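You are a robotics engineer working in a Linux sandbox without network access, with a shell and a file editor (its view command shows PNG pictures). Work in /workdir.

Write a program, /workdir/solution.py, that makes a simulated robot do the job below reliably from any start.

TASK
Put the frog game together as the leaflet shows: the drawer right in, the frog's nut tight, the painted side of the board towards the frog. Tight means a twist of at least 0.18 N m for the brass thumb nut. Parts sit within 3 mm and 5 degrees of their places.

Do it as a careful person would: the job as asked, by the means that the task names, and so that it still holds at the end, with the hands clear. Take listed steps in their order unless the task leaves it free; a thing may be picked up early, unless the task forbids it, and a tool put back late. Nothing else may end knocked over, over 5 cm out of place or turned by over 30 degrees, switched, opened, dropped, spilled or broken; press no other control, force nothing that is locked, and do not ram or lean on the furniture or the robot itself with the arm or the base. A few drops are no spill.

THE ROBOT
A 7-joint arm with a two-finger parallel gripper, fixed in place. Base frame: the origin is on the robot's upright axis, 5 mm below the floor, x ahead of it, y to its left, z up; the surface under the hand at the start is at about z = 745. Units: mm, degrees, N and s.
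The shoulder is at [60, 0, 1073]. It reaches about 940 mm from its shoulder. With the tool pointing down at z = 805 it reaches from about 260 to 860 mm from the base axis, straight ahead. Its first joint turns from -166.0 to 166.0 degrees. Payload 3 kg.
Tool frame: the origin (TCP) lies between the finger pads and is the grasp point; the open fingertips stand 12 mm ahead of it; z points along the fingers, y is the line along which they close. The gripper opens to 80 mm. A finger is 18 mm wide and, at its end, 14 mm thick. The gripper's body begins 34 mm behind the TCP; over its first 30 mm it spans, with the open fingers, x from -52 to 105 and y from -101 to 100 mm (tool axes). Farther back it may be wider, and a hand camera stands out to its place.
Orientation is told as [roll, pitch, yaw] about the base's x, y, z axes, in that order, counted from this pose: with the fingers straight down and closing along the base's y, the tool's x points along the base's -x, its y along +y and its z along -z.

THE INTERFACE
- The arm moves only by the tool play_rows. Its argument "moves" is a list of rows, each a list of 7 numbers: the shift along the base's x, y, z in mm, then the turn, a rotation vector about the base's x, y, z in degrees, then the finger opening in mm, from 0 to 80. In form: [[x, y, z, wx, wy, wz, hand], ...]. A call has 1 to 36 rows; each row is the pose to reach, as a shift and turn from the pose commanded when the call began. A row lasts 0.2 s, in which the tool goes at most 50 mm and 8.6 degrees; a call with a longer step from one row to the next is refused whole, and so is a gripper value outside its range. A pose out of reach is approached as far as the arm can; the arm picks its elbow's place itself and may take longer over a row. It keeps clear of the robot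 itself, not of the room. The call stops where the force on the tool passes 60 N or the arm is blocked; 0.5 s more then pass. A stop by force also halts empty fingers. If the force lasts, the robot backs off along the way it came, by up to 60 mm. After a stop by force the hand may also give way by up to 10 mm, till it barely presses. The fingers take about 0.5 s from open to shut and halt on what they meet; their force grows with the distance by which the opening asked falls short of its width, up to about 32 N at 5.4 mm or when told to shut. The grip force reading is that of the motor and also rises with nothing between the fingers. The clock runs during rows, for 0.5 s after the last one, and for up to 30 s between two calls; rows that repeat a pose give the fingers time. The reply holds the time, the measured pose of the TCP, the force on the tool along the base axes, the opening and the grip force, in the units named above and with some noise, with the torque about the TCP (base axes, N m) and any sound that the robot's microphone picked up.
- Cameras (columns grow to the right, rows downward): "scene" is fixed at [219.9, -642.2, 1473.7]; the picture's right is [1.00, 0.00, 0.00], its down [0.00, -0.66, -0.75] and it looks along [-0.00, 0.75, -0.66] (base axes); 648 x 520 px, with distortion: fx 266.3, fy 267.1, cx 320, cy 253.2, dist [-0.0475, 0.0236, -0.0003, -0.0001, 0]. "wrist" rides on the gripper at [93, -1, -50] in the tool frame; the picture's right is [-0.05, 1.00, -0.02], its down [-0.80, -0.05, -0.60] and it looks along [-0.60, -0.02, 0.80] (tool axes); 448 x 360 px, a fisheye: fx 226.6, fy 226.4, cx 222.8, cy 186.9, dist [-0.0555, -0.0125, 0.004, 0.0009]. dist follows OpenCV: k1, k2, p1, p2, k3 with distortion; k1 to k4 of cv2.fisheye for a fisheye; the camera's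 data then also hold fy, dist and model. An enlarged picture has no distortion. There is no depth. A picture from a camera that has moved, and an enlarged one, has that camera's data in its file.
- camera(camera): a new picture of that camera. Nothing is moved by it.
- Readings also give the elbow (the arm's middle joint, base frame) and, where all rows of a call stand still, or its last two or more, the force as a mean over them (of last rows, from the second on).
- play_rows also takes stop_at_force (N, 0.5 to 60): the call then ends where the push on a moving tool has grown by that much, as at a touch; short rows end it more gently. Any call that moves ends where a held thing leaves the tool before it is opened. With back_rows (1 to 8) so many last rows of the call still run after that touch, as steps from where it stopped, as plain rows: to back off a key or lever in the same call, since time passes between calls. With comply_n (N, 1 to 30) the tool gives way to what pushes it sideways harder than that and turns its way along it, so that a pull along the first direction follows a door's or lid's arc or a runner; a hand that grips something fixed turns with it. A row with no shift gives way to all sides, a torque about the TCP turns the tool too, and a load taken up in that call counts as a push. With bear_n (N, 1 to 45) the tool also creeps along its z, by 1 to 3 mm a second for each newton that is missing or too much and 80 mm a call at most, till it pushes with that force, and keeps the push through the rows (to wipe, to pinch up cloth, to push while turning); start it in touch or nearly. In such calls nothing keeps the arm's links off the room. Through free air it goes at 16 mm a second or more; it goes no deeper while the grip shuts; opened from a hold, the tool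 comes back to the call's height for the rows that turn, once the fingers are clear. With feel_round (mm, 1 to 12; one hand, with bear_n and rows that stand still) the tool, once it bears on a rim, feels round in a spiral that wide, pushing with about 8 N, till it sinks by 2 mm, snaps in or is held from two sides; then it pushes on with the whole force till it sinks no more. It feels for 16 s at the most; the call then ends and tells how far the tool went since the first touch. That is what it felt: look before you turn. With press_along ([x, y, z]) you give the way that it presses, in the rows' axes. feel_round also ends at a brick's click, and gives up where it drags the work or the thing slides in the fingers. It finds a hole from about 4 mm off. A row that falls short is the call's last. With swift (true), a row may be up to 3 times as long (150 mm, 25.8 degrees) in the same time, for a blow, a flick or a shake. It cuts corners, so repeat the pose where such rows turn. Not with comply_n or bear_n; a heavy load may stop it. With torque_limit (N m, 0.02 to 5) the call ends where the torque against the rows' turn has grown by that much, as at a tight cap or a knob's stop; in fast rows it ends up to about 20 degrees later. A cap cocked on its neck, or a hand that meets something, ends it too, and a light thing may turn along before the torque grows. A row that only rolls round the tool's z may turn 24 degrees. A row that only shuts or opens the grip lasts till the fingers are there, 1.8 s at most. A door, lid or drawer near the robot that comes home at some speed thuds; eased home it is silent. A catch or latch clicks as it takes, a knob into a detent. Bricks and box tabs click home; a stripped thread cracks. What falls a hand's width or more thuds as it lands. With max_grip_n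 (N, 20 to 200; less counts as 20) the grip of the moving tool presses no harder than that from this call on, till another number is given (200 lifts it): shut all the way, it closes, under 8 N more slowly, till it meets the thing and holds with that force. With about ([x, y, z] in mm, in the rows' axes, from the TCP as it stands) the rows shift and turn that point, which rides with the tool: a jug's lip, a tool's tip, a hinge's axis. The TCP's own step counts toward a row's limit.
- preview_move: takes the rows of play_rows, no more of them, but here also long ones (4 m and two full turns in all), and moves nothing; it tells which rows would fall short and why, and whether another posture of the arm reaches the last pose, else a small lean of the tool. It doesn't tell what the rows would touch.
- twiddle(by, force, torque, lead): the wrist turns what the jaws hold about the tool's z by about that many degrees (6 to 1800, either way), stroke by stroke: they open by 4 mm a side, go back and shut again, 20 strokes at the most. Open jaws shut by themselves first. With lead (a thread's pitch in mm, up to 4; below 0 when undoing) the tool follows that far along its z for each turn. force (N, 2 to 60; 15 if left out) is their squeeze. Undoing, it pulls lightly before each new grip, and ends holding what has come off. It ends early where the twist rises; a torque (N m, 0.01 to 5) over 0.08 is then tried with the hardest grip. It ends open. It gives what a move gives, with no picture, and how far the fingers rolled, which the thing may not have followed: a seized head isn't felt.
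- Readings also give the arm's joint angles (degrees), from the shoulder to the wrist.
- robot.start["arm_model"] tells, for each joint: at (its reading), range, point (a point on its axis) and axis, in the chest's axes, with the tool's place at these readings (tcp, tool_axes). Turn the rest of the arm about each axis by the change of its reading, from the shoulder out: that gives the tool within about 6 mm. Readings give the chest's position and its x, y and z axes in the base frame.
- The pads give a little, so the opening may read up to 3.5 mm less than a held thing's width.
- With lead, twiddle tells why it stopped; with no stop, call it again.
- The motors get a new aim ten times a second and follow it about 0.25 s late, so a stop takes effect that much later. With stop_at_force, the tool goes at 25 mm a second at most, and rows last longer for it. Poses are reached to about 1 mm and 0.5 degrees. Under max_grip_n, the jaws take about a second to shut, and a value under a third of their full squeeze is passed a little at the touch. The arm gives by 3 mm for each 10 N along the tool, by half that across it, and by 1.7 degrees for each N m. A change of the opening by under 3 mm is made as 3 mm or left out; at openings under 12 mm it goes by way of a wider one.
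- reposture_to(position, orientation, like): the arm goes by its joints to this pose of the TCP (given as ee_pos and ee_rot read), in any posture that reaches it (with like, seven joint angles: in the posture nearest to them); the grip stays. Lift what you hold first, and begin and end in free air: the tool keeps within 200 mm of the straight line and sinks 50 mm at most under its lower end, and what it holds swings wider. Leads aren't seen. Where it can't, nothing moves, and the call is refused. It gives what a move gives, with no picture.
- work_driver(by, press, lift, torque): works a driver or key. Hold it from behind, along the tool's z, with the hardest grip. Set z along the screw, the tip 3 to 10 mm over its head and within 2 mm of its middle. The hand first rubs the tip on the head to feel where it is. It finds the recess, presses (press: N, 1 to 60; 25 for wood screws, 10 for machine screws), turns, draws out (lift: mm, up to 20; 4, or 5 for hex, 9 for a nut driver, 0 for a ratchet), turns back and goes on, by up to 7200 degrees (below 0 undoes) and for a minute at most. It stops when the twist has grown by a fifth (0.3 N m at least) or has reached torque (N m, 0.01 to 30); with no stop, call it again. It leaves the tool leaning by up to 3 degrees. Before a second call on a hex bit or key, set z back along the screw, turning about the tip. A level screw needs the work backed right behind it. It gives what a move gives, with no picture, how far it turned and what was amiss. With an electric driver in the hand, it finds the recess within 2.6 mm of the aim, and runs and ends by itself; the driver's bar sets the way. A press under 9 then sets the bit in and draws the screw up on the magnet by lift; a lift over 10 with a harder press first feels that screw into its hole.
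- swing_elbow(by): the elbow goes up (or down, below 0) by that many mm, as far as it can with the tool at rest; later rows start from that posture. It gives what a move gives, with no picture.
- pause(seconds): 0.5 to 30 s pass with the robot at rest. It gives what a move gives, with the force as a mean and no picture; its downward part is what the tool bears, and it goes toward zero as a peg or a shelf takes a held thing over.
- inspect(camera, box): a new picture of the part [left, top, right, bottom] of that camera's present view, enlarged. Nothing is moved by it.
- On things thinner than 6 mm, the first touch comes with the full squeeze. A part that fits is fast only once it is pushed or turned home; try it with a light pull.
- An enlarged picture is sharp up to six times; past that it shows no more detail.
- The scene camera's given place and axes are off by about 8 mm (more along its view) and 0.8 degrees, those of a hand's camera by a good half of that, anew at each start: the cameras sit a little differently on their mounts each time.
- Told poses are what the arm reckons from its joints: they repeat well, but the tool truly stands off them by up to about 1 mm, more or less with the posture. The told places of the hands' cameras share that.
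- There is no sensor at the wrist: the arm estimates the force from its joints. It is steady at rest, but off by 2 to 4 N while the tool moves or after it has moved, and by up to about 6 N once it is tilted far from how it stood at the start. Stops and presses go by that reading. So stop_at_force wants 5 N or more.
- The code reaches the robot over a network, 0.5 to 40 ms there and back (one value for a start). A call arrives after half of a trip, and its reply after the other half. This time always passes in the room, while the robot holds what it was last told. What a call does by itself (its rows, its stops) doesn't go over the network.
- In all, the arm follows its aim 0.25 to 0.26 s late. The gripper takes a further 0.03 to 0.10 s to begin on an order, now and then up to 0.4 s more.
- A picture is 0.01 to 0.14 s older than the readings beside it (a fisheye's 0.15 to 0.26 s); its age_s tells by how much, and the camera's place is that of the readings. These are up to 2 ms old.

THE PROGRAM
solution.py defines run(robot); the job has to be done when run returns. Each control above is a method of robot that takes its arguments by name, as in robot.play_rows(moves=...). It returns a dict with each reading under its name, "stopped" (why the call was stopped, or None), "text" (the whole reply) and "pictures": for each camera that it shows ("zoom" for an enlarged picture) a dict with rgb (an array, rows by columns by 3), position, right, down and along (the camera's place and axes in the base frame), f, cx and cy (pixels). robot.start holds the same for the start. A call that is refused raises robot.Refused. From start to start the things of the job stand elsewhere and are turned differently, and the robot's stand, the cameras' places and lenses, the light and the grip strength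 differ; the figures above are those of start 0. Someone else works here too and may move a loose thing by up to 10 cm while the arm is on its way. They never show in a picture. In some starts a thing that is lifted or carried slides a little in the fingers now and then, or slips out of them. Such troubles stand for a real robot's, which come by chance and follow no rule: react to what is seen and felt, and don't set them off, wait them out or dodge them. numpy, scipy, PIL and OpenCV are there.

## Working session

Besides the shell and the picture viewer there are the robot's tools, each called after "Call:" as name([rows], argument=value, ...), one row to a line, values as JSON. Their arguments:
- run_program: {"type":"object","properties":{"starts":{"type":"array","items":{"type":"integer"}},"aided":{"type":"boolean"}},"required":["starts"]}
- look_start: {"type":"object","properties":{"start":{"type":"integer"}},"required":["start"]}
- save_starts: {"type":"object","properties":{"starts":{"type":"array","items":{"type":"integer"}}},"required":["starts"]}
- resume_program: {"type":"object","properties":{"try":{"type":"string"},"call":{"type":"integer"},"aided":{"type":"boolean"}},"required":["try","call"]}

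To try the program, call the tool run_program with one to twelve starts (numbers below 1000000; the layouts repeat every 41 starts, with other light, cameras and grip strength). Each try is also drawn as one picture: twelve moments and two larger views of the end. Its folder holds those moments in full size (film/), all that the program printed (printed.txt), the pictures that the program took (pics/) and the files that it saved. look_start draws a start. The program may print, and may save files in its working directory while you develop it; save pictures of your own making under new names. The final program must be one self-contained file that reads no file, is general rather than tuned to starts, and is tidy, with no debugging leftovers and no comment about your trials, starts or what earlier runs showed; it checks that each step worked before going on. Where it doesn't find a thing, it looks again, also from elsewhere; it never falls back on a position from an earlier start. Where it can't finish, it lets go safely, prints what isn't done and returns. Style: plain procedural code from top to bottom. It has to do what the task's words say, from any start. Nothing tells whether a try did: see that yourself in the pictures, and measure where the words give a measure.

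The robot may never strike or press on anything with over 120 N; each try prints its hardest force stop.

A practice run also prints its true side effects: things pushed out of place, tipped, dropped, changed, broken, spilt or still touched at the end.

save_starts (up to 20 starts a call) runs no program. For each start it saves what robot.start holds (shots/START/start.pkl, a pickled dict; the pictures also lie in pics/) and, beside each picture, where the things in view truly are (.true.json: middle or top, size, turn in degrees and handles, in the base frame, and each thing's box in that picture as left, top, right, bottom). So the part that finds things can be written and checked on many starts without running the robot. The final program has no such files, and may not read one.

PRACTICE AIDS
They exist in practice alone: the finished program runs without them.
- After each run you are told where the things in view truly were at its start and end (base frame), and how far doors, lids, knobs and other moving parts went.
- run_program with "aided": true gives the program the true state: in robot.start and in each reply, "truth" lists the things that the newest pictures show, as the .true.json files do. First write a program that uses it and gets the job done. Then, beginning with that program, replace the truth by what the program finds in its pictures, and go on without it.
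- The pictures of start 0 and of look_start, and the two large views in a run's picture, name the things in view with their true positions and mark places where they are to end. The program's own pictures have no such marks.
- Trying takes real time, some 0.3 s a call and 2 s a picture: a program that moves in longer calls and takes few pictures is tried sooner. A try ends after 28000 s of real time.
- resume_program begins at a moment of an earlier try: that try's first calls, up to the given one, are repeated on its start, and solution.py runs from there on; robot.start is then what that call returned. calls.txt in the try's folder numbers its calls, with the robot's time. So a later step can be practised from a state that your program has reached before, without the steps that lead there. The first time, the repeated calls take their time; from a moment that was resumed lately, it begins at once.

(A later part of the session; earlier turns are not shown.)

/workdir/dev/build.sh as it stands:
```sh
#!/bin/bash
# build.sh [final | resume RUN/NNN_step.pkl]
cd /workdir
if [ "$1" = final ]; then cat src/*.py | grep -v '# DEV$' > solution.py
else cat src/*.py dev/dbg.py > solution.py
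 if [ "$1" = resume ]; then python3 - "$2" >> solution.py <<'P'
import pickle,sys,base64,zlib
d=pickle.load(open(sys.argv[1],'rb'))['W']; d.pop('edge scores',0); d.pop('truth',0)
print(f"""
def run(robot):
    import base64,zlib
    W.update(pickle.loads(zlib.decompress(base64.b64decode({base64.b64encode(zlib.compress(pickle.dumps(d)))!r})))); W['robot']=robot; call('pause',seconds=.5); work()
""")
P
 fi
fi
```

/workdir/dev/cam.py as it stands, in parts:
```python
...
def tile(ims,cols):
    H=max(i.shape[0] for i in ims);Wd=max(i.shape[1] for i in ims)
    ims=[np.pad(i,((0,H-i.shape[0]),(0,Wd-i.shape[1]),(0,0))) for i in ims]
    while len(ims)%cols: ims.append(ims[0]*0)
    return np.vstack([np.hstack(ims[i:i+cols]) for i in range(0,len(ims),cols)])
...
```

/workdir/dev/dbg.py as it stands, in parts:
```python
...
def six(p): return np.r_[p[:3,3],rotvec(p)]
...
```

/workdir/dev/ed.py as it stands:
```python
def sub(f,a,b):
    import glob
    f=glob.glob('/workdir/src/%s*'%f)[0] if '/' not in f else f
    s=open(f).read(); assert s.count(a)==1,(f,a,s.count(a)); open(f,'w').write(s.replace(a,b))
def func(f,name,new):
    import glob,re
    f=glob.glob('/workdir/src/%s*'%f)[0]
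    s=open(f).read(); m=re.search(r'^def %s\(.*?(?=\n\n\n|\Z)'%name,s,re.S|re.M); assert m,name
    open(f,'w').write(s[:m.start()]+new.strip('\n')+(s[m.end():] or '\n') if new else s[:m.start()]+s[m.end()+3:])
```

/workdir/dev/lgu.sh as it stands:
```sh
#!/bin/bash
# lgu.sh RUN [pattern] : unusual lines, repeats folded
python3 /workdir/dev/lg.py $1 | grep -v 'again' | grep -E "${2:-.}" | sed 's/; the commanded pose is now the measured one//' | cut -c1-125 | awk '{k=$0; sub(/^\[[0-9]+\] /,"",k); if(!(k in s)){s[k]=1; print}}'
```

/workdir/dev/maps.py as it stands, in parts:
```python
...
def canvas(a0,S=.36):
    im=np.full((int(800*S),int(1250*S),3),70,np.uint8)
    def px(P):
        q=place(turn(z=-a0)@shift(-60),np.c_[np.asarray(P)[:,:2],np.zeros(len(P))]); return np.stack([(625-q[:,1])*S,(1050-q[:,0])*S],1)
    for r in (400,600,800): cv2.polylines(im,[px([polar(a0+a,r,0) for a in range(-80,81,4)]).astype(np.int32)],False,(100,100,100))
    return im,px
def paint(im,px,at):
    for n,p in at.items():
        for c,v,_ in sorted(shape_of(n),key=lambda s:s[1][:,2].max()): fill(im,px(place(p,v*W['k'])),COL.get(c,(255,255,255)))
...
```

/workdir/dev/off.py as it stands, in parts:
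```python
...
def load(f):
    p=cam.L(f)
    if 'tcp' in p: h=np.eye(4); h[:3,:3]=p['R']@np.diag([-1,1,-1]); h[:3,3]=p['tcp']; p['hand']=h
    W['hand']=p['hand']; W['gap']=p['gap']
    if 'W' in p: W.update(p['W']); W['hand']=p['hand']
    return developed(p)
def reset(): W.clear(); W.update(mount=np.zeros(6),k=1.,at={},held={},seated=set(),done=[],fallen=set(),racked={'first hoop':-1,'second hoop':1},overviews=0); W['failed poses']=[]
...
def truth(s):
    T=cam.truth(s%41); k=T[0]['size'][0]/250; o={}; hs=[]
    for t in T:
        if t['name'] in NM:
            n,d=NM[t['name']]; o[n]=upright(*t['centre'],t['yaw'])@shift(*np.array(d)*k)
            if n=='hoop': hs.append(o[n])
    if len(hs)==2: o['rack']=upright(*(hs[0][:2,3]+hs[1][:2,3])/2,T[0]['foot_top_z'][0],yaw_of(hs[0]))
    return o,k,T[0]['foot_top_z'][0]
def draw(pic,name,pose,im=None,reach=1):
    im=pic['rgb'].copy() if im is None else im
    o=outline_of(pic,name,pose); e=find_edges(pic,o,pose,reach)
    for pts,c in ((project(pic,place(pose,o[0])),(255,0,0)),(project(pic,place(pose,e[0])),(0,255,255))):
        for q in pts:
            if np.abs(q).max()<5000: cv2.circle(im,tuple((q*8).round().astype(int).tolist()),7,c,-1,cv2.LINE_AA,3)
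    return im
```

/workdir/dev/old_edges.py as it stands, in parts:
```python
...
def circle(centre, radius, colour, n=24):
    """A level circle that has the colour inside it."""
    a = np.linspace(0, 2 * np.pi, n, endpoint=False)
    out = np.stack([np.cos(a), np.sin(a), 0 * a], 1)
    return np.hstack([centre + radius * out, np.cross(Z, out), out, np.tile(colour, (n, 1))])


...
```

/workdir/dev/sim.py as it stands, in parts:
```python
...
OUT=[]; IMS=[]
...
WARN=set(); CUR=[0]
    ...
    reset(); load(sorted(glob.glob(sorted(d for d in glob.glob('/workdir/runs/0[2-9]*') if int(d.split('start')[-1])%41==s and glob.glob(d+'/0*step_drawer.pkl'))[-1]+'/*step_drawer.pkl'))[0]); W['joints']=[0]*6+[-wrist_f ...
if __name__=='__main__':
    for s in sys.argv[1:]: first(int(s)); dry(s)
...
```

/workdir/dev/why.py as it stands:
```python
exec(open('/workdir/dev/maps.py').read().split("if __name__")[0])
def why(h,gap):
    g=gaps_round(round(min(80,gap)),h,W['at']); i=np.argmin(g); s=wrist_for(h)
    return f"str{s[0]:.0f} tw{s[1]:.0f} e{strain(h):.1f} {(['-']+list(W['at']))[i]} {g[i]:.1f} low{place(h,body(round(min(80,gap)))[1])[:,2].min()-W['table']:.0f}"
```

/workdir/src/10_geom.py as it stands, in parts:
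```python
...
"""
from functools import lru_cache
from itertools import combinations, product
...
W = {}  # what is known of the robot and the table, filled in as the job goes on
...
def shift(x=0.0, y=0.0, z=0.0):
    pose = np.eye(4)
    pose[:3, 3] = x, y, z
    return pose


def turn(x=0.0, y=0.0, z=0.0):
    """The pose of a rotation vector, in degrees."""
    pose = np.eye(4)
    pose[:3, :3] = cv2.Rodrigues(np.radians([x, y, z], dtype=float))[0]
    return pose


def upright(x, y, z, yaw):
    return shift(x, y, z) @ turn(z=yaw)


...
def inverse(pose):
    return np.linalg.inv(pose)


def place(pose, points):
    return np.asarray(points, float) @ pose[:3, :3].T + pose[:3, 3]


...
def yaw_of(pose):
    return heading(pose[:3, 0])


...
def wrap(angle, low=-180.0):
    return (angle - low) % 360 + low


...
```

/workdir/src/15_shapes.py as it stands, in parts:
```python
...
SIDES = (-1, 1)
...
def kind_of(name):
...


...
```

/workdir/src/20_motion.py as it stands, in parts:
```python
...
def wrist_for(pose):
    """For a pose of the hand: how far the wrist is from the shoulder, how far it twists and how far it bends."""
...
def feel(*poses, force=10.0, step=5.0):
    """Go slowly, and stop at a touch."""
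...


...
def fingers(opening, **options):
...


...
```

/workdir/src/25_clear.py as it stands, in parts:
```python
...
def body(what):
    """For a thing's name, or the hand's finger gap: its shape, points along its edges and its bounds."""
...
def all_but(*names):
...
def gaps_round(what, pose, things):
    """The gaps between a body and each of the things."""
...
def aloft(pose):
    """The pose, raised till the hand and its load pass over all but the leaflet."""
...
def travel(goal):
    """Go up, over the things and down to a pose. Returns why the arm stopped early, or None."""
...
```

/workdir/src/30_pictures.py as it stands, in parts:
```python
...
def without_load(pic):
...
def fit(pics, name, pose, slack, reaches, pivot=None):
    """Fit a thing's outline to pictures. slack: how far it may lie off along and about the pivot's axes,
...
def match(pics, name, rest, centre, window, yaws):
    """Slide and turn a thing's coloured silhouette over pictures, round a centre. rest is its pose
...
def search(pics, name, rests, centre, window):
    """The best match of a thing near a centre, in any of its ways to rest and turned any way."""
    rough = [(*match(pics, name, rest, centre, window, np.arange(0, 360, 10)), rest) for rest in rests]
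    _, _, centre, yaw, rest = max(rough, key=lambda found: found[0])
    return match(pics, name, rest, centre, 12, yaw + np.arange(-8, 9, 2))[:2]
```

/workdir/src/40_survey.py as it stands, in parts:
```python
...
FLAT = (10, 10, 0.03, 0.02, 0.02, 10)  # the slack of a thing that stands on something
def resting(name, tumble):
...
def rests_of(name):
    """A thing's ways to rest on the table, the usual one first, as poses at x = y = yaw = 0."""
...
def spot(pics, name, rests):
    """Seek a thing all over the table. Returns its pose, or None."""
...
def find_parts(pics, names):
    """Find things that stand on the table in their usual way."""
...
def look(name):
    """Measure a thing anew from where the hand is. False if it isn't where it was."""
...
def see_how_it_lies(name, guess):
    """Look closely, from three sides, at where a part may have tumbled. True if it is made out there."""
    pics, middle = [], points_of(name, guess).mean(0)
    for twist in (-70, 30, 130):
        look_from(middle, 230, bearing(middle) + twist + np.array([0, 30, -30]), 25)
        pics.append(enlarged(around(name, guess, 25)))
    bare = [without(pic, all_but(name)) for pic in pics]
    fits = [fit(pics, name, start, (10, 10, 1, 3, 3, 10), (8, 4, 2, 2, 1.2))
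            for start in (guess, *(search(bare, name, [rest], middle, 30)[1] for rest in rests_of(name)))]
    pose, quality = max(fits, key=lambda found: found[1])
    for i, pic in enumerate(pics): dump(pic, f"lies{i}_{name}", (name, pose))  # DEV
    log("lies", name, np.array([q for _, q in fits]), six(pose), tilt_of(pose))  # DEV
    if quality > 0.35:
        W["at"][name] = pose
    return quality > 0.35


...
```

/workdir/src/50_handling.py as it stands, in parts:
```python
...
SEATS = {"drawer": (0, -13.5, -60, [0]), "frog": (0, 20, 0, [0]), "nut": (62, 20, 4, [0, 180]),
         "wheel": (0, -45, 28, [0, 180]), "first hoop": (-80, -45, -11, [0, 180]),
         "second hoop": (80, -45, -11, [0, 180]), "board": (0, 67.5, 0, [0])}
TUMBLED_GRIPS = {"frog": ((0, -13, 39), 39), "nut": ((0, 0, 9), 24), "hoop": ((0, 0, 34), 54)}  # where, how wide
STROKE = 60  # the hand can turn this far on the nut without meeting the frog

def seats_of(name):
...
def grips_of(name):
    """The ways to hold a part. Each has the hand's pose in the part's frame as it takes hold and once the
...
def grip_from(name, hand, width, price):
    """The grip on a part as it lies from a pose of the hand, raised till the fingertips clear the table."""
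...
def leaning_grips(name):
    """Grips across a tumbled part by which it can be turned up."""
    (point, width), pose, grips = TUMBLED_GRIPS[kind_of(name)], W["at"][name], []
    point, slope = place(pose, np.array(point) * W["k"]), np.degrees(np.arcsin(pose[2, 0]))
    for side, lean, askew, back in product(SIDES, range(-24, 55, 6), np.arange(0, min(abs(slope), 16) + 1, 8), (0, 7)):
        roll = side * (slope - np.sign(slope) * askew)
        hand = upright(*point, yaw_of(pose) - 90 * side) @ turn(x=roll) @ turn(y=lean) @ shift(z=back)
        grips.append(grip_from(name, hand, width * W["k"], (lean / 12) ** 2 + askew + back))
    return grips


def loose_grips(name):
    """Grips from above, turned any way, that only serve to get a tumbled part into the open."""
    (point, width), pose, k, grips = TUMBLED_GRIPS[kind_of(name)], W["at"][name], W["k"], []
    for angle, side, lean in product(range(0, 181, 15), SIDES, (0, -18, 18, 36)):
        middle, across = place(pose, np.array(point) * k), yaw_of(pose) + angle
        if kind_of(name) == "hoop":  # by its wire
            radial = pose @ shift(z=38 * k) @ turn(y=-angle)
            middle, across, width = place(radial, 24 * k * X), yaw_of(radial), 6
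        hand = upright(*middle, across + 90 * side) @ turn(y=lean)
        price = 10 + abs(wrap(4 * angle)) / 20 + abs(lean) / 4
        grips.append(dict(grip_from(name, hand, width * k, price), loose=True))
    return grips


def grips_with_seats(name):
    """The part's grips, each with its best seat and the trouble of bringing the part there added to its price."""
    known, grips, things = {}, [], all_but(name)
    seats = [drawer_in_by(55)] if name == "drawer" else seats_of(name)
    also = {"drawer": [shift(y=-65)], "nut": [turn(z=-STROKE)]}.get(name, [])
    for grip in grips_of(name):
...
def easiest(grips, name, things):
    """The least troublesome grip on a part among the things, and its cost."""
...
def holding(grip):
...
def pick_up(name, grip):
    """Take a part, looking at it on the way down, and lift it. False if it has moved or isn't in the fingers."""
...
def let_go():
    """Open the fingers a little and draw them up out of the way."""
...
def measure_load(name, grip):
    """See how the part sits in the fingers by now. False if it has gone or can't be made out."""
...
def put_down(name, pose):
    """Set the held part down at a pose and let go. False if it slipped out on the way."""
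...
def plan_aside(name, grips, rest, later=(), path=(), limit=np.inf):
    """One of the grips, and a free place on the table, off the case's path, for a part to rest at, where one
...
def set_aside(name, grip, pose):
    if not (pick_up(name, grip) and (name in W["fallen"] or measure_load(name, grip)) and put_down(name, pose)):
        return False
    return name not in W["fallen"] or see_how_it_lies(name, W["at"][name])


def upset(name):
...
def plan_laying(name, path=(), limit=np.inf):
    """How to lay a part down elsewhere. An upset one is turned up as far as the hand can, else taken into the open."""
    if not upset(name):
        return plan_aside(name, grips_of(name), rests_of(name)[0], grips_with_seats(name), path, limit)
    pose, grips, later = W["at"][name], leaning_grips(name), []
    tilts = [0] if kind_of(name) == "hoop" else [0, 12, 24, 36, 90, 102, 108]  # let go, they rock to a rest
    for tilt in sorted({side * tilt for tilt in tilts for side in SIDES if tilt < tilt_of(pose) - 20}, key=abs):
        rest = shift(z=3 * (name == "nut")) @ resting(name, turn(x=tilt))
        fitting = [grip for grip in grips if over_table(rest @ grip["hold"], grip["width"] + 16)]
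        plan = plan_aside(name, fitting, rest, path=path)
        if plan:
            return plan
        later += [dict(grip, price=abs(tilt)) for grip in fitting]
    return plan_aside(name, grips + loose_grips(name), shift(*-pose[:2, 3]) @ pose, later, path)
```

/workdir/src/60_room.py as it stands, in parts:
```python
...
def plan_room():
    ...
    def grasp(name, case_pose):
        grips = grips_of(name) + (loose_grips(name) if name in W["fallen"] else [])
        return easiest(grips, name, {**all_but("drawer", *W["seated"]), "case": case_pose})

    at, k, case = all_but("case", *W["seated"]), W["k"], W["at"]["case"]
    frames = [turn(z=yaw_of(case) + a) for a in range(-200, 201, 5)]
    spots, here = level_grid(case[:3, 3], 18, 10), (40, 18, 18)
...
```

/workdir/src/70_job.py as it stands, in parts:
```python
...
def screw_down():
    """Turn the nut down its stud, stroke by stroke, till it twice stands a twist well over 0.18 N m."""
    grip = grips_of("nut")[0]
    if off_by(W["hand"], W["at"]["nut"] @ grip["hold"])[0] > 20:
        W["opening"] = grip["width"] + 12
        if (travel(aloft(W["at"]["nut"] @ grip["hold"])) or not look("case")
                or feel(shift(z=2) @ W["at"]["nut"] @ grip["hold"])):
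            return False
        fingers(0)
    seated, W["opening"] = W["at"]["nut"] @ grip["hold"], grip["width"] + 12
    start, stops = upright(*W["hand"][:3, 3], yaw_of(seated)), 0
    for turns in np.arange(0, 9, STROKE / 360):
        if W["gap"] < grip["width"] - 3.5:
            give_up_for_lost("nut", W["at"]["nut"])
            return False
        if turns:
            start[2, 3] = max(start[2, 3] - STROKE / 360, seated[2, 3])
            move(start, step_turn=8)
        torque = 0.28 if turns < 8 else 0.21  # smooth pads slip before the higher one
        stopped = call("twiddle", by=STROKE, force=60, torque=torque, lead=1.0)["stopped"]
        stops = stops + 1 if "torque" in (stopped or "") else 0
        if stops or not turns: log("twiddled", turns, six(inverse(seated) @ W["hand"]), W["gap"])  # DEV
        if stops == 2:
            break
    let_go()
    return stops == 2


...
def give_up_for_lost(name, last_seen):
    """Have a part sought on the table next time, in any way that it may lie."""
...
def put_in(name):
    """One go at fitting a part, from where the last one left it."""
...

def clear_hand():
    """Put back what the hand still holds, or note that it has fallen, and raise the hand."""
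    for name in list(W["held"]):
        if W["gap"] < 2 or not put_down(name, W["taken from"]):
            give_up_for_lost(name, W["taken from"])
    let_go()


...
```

View /tmp/a.png

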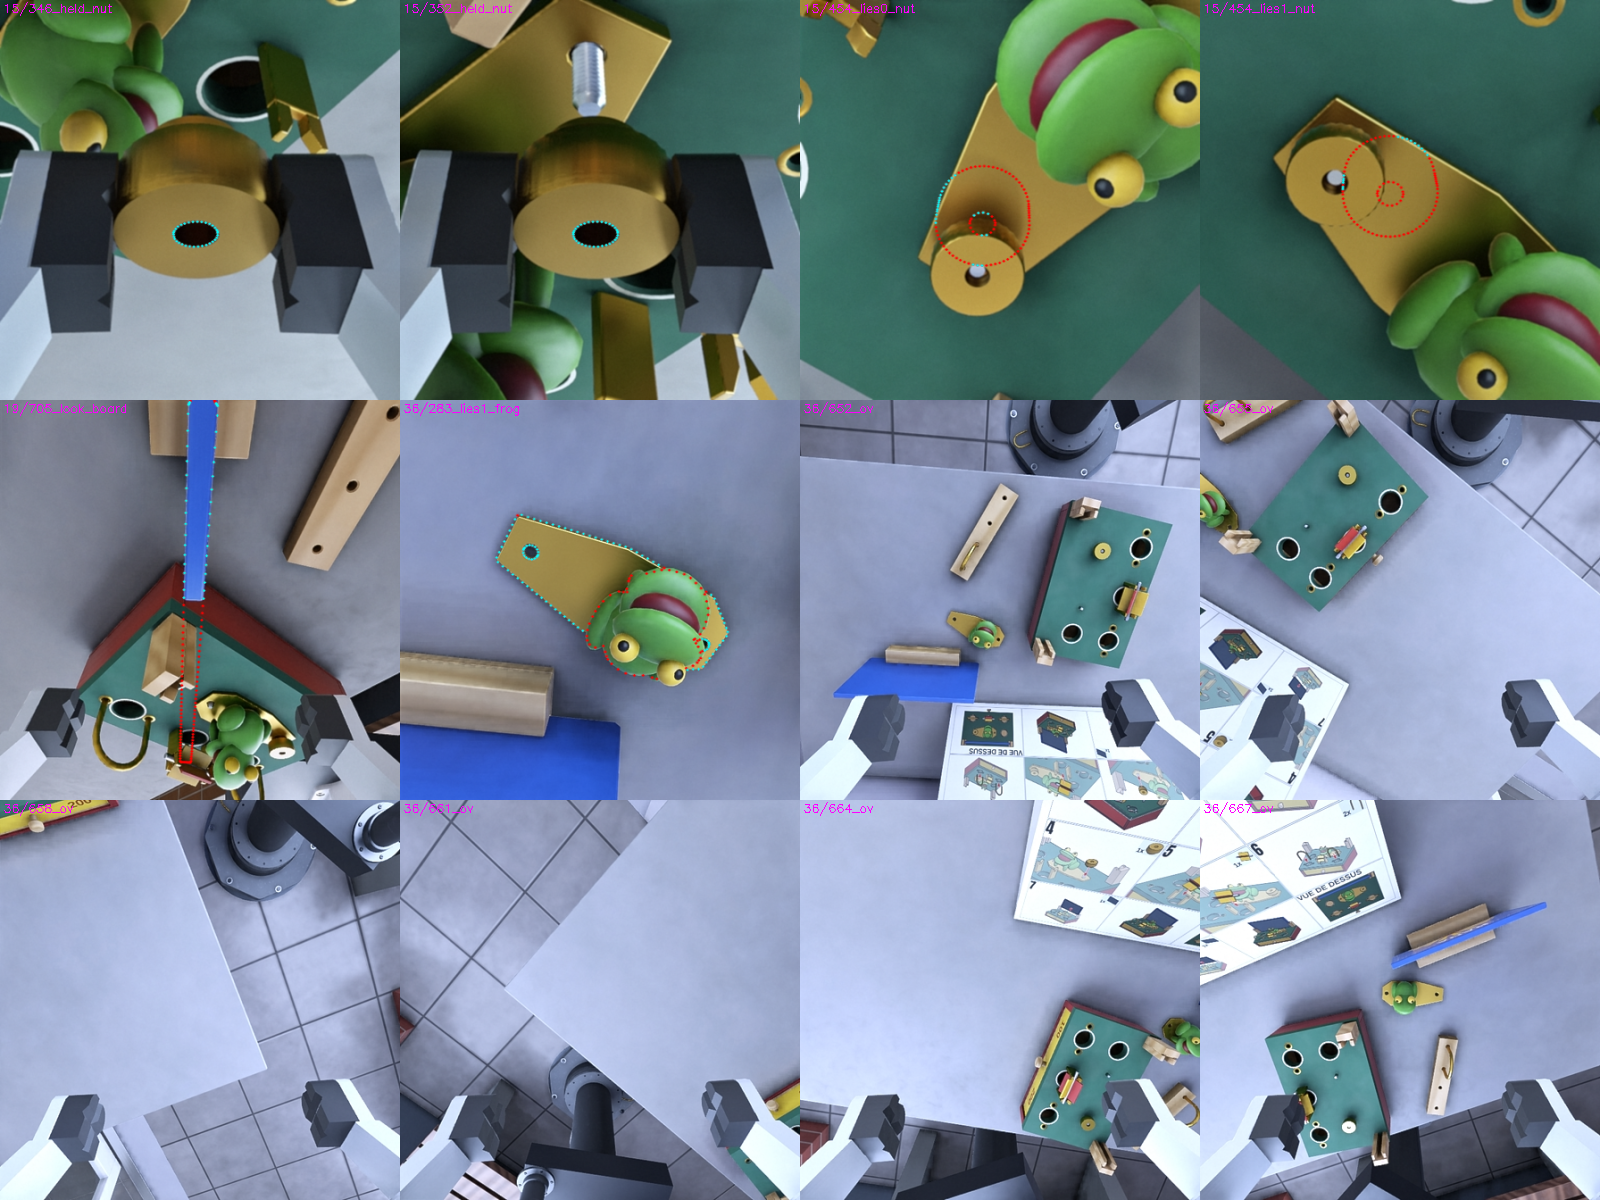

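```bash
cd /workdir; python3 dev/lg.py 027_start36 | sed -n 3,32p | cut -c1-140; python3 - <<'E'
exec(open('/workdir/dev/off.py').read())
reset(); p=load('/workdir/runs/027_start19/705_look_board.pkl'); print(six(p['old']),six(p['things'][0][1]),six(W['at']['groove']))
for r in ((3,1.5,1),(14,8,4,2,1.2,1)): o=fit([p],'board',p['old'],FLAT,r); print(six(o[0]),o[1])
E
grep -h "look_board" runs/02[267]_start*/log.txt | awk '{print $NF}' | sort -n | tr '\n' ' '
```

```text
[52] room 31.98 2.10 1748.33
[52] aside frog 0 16 (4, ([688.5, 286.7, 739.2, 0., 0., 30.]))
[66] DROP frog 44.76
[71] AMISS drawer
[92] again [0.6 0.5 0.0 -0. 0. -0.15] 0.86
[92] fallen frog 0.58
[102] lies frog [0.7 0.7 0.1 0.0 0.0 0.1] [578.9 429.4 739.4 -3.5 2.0 -54.32] 3.95
[102] room 31.03 1.70 1733.40
[102] slide 6 0.00
[115] room 1.43 1.43 1.43
[124] 124_look_drawer [-0.1 16.6 0. -0. -0. 0.41] 0.40
[124] AMISS drawer
[146] again [1.0 -0.2 -0.2 -0. 0.0 -0.08] 0.87
[146] fallen frog 0.68
[156] lies frog [0.7 0.7 0.1 0.0 0.0 0.1] [578.9 429.4 739.2 -1.8 1.3 -54.35] 2.15
[156] room 1.48 1.48 1.48
[173] DROP drawer 107.44
[175] play_rows None ['heard: thud'] [142.1 647.3 899.9] [-1.8 1. -0.5] gap 10.10 j 29.30 -115.00
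[179] AMISS drawer
[200] again [1.2 -0.0 -0.3 -0. -0. -0.05] 0.84
[200] fallen frog 0.67
[210] lies frog [0.7 0.7 0.1 0.0 0.0 0.1] [578.9 429.2 739.4 -2.8 1.7 -54.36] 3.19
[210] room 1.48 1.48 1.48
[250] 250_look_case [0.8 4.0 -0.1 0. 0. -0.16] 0.93
[252] aside frog 0 0
[252] plan frog inf None
[252] room 2.27 2.27 2.27
[252] aside frog 0 0
[252] plan frog inf None
[252] room 2.27 2.27 2.27
[515.78 384.33 753.64   0.    -0.     6.21] [540.79 388.06 753.64   0.    -0.     4.84] [528.05 390.72 747.69   0.    -0.     6.39]
[527.95 386.94 753.64   0.    -0.     4.88] 0.17346938775510204
[540.79 388.06 753.64   0.    -0.     4.84] 0.3088235294117647
0.10 0.21 0.23 0.29 0.29 0.31 0.33 0.33 0.35 0.35 0.35 0.38 0.39 0.46 0.48 0.52 0.54 0.57 0.57 0.63 0.76 0.77 0.77 0.78 0.79 0.83 0.83 0.90 0.95 0.96 0.96 0.96 0.97 0.97 0.97 0.97 0.97 0.97 0.98 0.98 0.98 0.99 0.99 0.99 0.99 0.99 1.00 1.00 
```

```bash
cd /workdir; cat > /tmp/t1.py <<'E'
exec(open('/workdir/dev/off.py').read())
reset()
fs=[f for f in sorted(glob.glob('/workdir/runs/027_start19/*_ov.pkl')) if 681<int(f.split('/')[-1][:3])<705]
pics=[without_load(load(f)) for f in fs]
for n in ('board','groove','drilled'): print(n,six(W['at'].pop(n)))
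_s=search
def search(p,n,r,c,w):
    o=_s(p,n,r,c,w); print('   ',n,c,w,round(o[0],2),six(o[1]),[i for q in p for i,z in enumerate(pics) if z['rgb'] is q['rgb']]); return o
find_parts(pics,['board']); print(six(W['at']['board']))
ims=[cv2.resize(draw(p,'board',W['at']['board']),(400,400)) for p in pics]; cam.W('/tmp/a.png',cam.tile(ims,3))
E
python3 /tmp/t1.py; tail -5 runs/027_start19/log.txt
```

```text
board [695.31 400.47 753.65  -0.     0.     4.64]
groove [684.15 401.38 747.75   0.     0.     4.83]
drilled [628.32 289.47 747.7    0.     0.   173.91]
    board [616.   404.   813.15] 86.4108314924869 -0.07 [515.02 398.54 753.64   0.     0.    -2.  ] [4, 1, 0]
[515.78 384.33 753.64   0.    -0.     6.21]
[681] AMISS board
[702] again [ 0.98  1.55 -0.38  0.   -0.01 -0.29] 0.72
[702] plan board 2.03 (array([ 44.63,   0.  , 107.02,   0.  ,   0.  , 180.  ]), np.float64(0.0))
[705] 705_look_board [25.27  1.   -0.    0.    0.   -1.37] 0.31
[705] AMISS board
```

View /tmp/a.png

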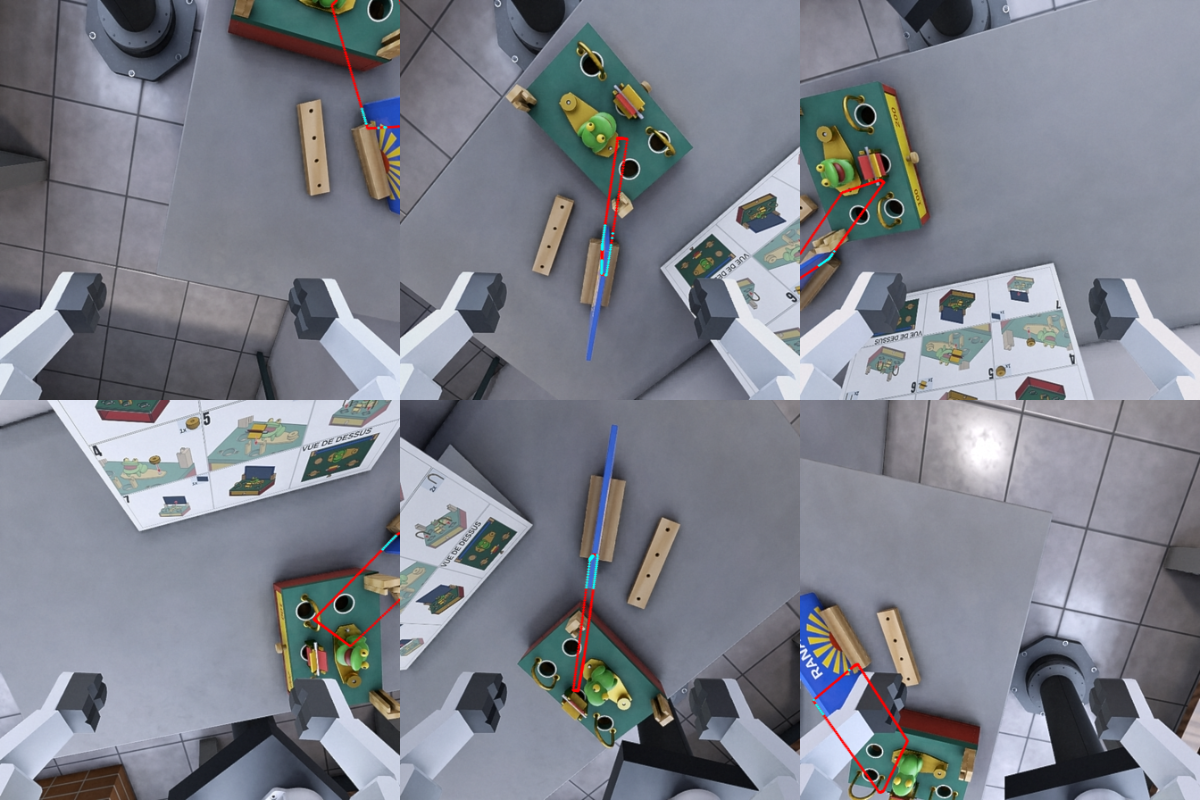

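```bash
cd /workdir; cat > /tmp/e.py <<'E'
exec(open('/workdir/dev/ed.py').read())
sub('30','''    rough = [(*match(pics, name, rest, centre, window, np.arange(0, 360, 10)), rest) for rest in rests]
''','''    yaws = np.arange(0, 180, 3) if name == "board" else np.arange(0, 360, 10)  # the board may show as a thin line
    rough = [(*match(pics, name, rest, centre, window, yaws), rest) for rest in rests]
''')
sub('50','''TUMBLED_GRIPS = {"frog": ((0, -13, 39), 39), "nut": ((0, 0, 9), 24), "hoop": ((0, 0, 34), 54)}  # where, how wide
''','''# Where a small part is taken when it lies askew or in a corner, and how wide it is there.
WAISTS = {"frog": ((0, -13, 39), 39), "nut": ((0, 0, 9), 24), "hoop": ((0, 0, 34), 54), "wheel": ((0, 0, 9), 62)}
''')
sub('50','(point, width), pose, grips = TUMBLED_GRIPS','(point, width), pose, grips = WAISTS')
func('50','loose_grips','''
def loose_grips(name):
    """Grips from above, turned and leaning any way, that only serve to get a small part into the open."""
    pose, k, grips = W["at"][name], W["k"], []
    skin = place(pose, body(name)[1] * k)
    for angle, side, lean, roll in product(range(0, 181, 15), SIDES, (0, -18, 18, 36), (0, -20, 20)):
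        middle, across, span = place(pose, np.array(WAISTS[kind_of(name)][0]) * k), yaw_of(pose) + angle, 45
        if kind_of(name) == "hoop":  # by its wire
            radial = pose @ shift(z=38 * k) @ turn(y=-angle)
            middle, across, span = place(radial, 24 * k * X), yaw_of(radial), 10
        hand = upright(*middle, across + 90 * side) @ turn(x=roll) @ turn(y=lean)
        x, y, z = place(inverse(hand), skin).T
        y = y[(np.abs(x) < 11) & (np.abs(y) < span) & (z > -14)]
        if np.ptp(y) < 70:
            price = 15 + abs(wrap(4 * angle)) / 10 + abs(lean) / 4 + abs(roll) / 2
            hand = hand @ shift(y=(y.min() + y.max()) / 2)
            grips.append(dict(grip_from(name, hand, np.ptp(y), price), loose=True))
    return grips
''')
sub('50','''    if not (pick_up(name, grip) and (name in W["fallen"] or measure_load(name, grip)) and put_down(name, pose)):
        return False
    return name not in W["fallen"] or see_how_it_lies(name, W["at"][name])
''','''    square = not upset(name) and "loose" not in grip
    if not (pick_up(name, grip) and (not square or measure_load(name, grip)) and put_down(name, pose)):
        return False
    if square or see_how_it_lies(name, W["at"][name]):
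        return True
    give_up_for_lost(name, W["at"][name])
    return False
''')
sub('50','''        return plan_aside(name, grips_of(name), rests_of(name)[0], grips_with_seats(name), path, limit)
''','''        grips = grips_of(name)
        if kind_of(name) in WAISTS and easiest(grips, name, W["at"])[1] > 100:
            grips += loose_grips(name)
        return plan_aside(name, grips, rests_of(name)[0], grips_with_seats(name), path, limit)
''')
sub('60','''        grips = grips_of(name) + (loose_grips(name) if name in W["fallen"] else [])
''','''        grips = loose_grips(name) if upset(name) else grips_of(name)
''')
sub('40','''    fits = [fit(pics, name, start, (10, 10, 1, 3, 3, 10), (8, 4, 2, 2, 1.2))
            for start in (guess, *(search(bare, name, [rest], middle, 30)[1] for rest in rests_of(name)))]
    pose, quality = max(fits, key=lambda found: found[1])
''','''    starts = [*(search(bare, name, [rest], middle, 30)[1] for rest in rests_of(name)), guess]
    fits = [fit(pics, name, start, (10, 10, 1, 3, 3, 10), (8, 4, 2, 2, 1.2)) for start in starts]
    level = fit(pics, name, starts[0], FLAT, (8, 4, 2, 2, 1.2))
    pose, quality = max((level[0], 1.15 * level[1]), *fits, key=lambda found: found[1])
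''')
sub('70','''        if (travel(aloft(W["at"]["nut"] @ grip["hold"])) or not look("case")
                or feel(shift(z=2) @ W["at"]["nut"] @ grip["hold"])):
            return False
        fingers(0)
''','''        if travel(aloft(W["at"]["nut"] @ grip["hold"])) or not look("case"):
            return False
        if not feel(*(shift(z=z) @ W["at"]["nut"] @ grip["hold"] for z in (30, 2))):
            fingers(0)
        if not holding(grip):
            let_go()
            if look("case"):
                give_up_for_lost("nut", W["at"]["nut"])
            return False
''')
sub('70','''        if W["gap"] < grip["width"] - 3.5:
            give_up_for_lost("nut", W["at"]["nut"])
            return False
''','')
sub('70','''        if stops == 2:
            break
''','''        if stops == 2 or W["gap"] < grip["width"]:
            break
''')
E
python3 /tmp/e.py; cat > /tmp/t1.py <<'E'
exec(open('/workdir/dev/off.py').read())
import re
for d in sys.argv[1:]:
    fs=sorted(glob.glob(d+'/*_ov.pkl'),key=lambda f:int(f.split('/')[-1].split('_')[0])); s=int(d.split('start')[1]); T=truth(s)[0]; o=[]
    for i in range(0,min(len(fs),18),6):
        reset(); pics=[without_load(load(f)) for f in fs[i:i+6]]
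        if 'board' in W['seated']: continue
        for n in ('board','groove','drilled','first hoop','second hoop'): W['at'].pop(n,0)
        p=spot(pics,'board',rests_of('board')); o.append((round(float(W['score']),2),None if p is None else round(np.linalg.norm((p-T['board'])[:2,3]))))
    print(s,*o,end=' | ',flush=True)
E
ls -d runs/02[67]_start* runs/022_start{17,18,2[0-7]} runs/021_start{3,4,7,8,9,10,11,12,14,16} | OMP_NUM_THREADS=1 xargs -P 2 -n 20 python3 /tmp/t1.py
```

```text
28 (0.23, 2) (0.29, 2) | 10 (0.16, 1) (0.15, 1) (0.15, 1) | 29 (0.06, 2) (0.32, 2) (0.47, 1) | 11 (0.34, 1) (0.35, 1) (0.34, 1) | 30 (0.57, 0) (0.36, 1) (0.64, 1) | 12 (0.53, 0) (0.54, 1) (0.54, 0) | 31 (0.39, 1) (0.32, 1) (0.5, 2) | 14 (0.59, 0) (0.62, 1) (0.61, 1) | 32 (0.32, 2) (0.33, 2) (0.59, 2) | 16 (0.45, 2) (0.45, 2) (0.45, 2) | 33 (0.25, 1) (0.47, 1) (0.16, 2) | 3 (0.24, 1) (0.23, 0) (0.23, 1) | 34 (0.16, 0) (0.25, 1) (0.21, 1) | 4 (0.57, 1) (0.59, 1) (0.59, 1) | 35 (0.45, 1) | 7 (0.52, 1) (0.52, 1) (0.52, 1) | 36 (0.36, 1) (0.18, 2) (0.54, 0) | 8 (0.42, 2) (0.43, 2) (0.43, 2) | 37 (0.46, 1) (0.3, 1) (0.48, 1) | 38 (0.37, 1) (0.26, 1) | 9 (0.38, 0) (0.39, 0) (0.41, 0) | 17 (0.35, 0) | 18 (0.47, 1) | 39 (0.4, 1) (0.32, 0) (0.37, 1) | 20 (0.64, 1) (0.42, 1) | 0 (0.53, 1) (0.37, 2) (0.6, 2) | 21 (0.53, 1) (0.32, 1) (0.37, 1) | 1 (0.56, 1) (0.4, 1) (0.47, 1) | 22 (0.36, 1) (0.26, 1) (0.33, 1) | 15 (0.3, 1) (0.3, 1) (0.51, 2) | 23 (0.57, 2) (0.34, 1) (0.5, 1) | 24 (0.45, 1) (0.37, 1) | 19 (0.36, 2) (0.31, 0) (0.14, 1) | 25 (0.53, 1) (0.54, 0) (0.52, 0) | 24 (0.45, 1) (0.42, 1) (0.5, 1) | 26 (0.66, 1) (0.39, 0) (0.54, 1) | 36 (0.37, 1) (0.18, 2) (0.54, 0) | 27 (0.63, 0) (0.36, 1) (0.7, 1) | 37 (0.46, 1) (0.31, 1) (0.48, 1) | 6 (0.55, 1) (0.36, 3) (0.43, 7) | 
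```

```bash
cd /workdir; cat > dev/simdrop.py <<'E'
# dry run of plans for fallen parts: simdrop.py SEED COUNT
import sys; A=sys.argv[1:]
exec(open('/workdir/dev/sim.py').read().split("if __name__=='__main__'")[0])
def see_how_it_lies(n,g):
    up=g[2,:3]; r=max(rests_of(n)[:2 if 'hoop' in n else None]+[resting(n,turn(x=-90))],key=lambda r:r[2,:3]@up+.1*(r[2,2]>.9)); W['at'][n]=upright(*g[:2,3],0,yaw_of(g)-yaw_of(r))@r; return True
def screw_down(): return True
rng=np.random.default_rng(int(A[0]))
FS=[sorted(glob.glob(d+'/*step_frog.pkl'))[0] for d in glob.glob('/workdir/runs/02[026]_start*') if glob.glob(d+'/*step_frog.pkl')]; good=0
for rep in range(int(A[1])):
    n=rng.choice(['frog','nut','first hoop','wheel']); n=str(n); f=rng.choice(FS); reset(); load(f); W['joints']=[0]*6+[-wrist_for(W['hand'])[1]]; W['seated']=set(W['seated'])
    for m in list(SEATS)[1:list(SEATS).index(n)]: W['at'][m]=W['at']['case']@seats_of(m)[0]; W['seated'].add(m)
    R=rests_of(n); j=1 if 'hoop' in n else rng.integers(len(R))*(rng.random()<.6)
    for i in range(999):
        p=upright(*(W['at'][n][:2,3]+rng.normal(size=2)*50),0,rng.uniform(0,360))@R[j]
        if 0.5<gaps_round(n,p,all_but(n)).min()<19.9 or i>30 and gaps_round(n,p,all_but(n)).min()>.5: break
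    W['at'][n]=p; W['fallen']={n}-{'wheel'}; W['racked'].pop(n,0); OUT.clear(); WARN.clear(); t0=time.time(); im,px=canvas(W['middle'],.27); paint(im,px,W['at'])
    ok=put_in(n); good+=ok
    if not ok or WARN: print(f.split('/')[3],n,j,ok,f'{time.time()-t0:.0f}s',*OUT[:4],*sorted(WARN),flush=True)
    if not ok: cv2.circle(im,tuple(px(p[None,:3,3])[0].astype(int).tolist()),16,(255,0,255)); IMS.append(im)
print('good',good)
if IMS: cam.W(f'/tmp/d{A[0]}.png',cam.tile(IMS,4))
E
(OMP_NUM_THREADS=1 timeout 560 python3 dev/simdrop.py 1 24 & OMP_NUM_THREADS=1 timeout 560 python3 dev/simdrop.py 2 24; wait)
```

```text
022_start24 frog 4 True 7s aside-frog(110:16) aside-frog(24:16) frog:1 !pick_up:68-frog
026_start30 frog 4 True 1s aside-frog(24:16) frog:6 !pick_up:57-frog
022_start17 frog 1 True 1s aside-frog(0:16) frog:1 !pick_up:40-nut
022_start17 frog 4 True 1s aside-frog(12:16) frog:1 !pick_up:56-frog
good 24
good 24
```

```bash
cd /workdir; python3 - <<'E'
exec(open('/workdir/dev/ed.py').read())
sub('70','''        clear_hand()
    if len''','''        with suppress(robot.Refused):
            clear_hand()
    if len''')
sub('10','from functools','from contextlib import suppress\nfrom functools')
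E
dev/build.sh
```

```text
(no output)
```

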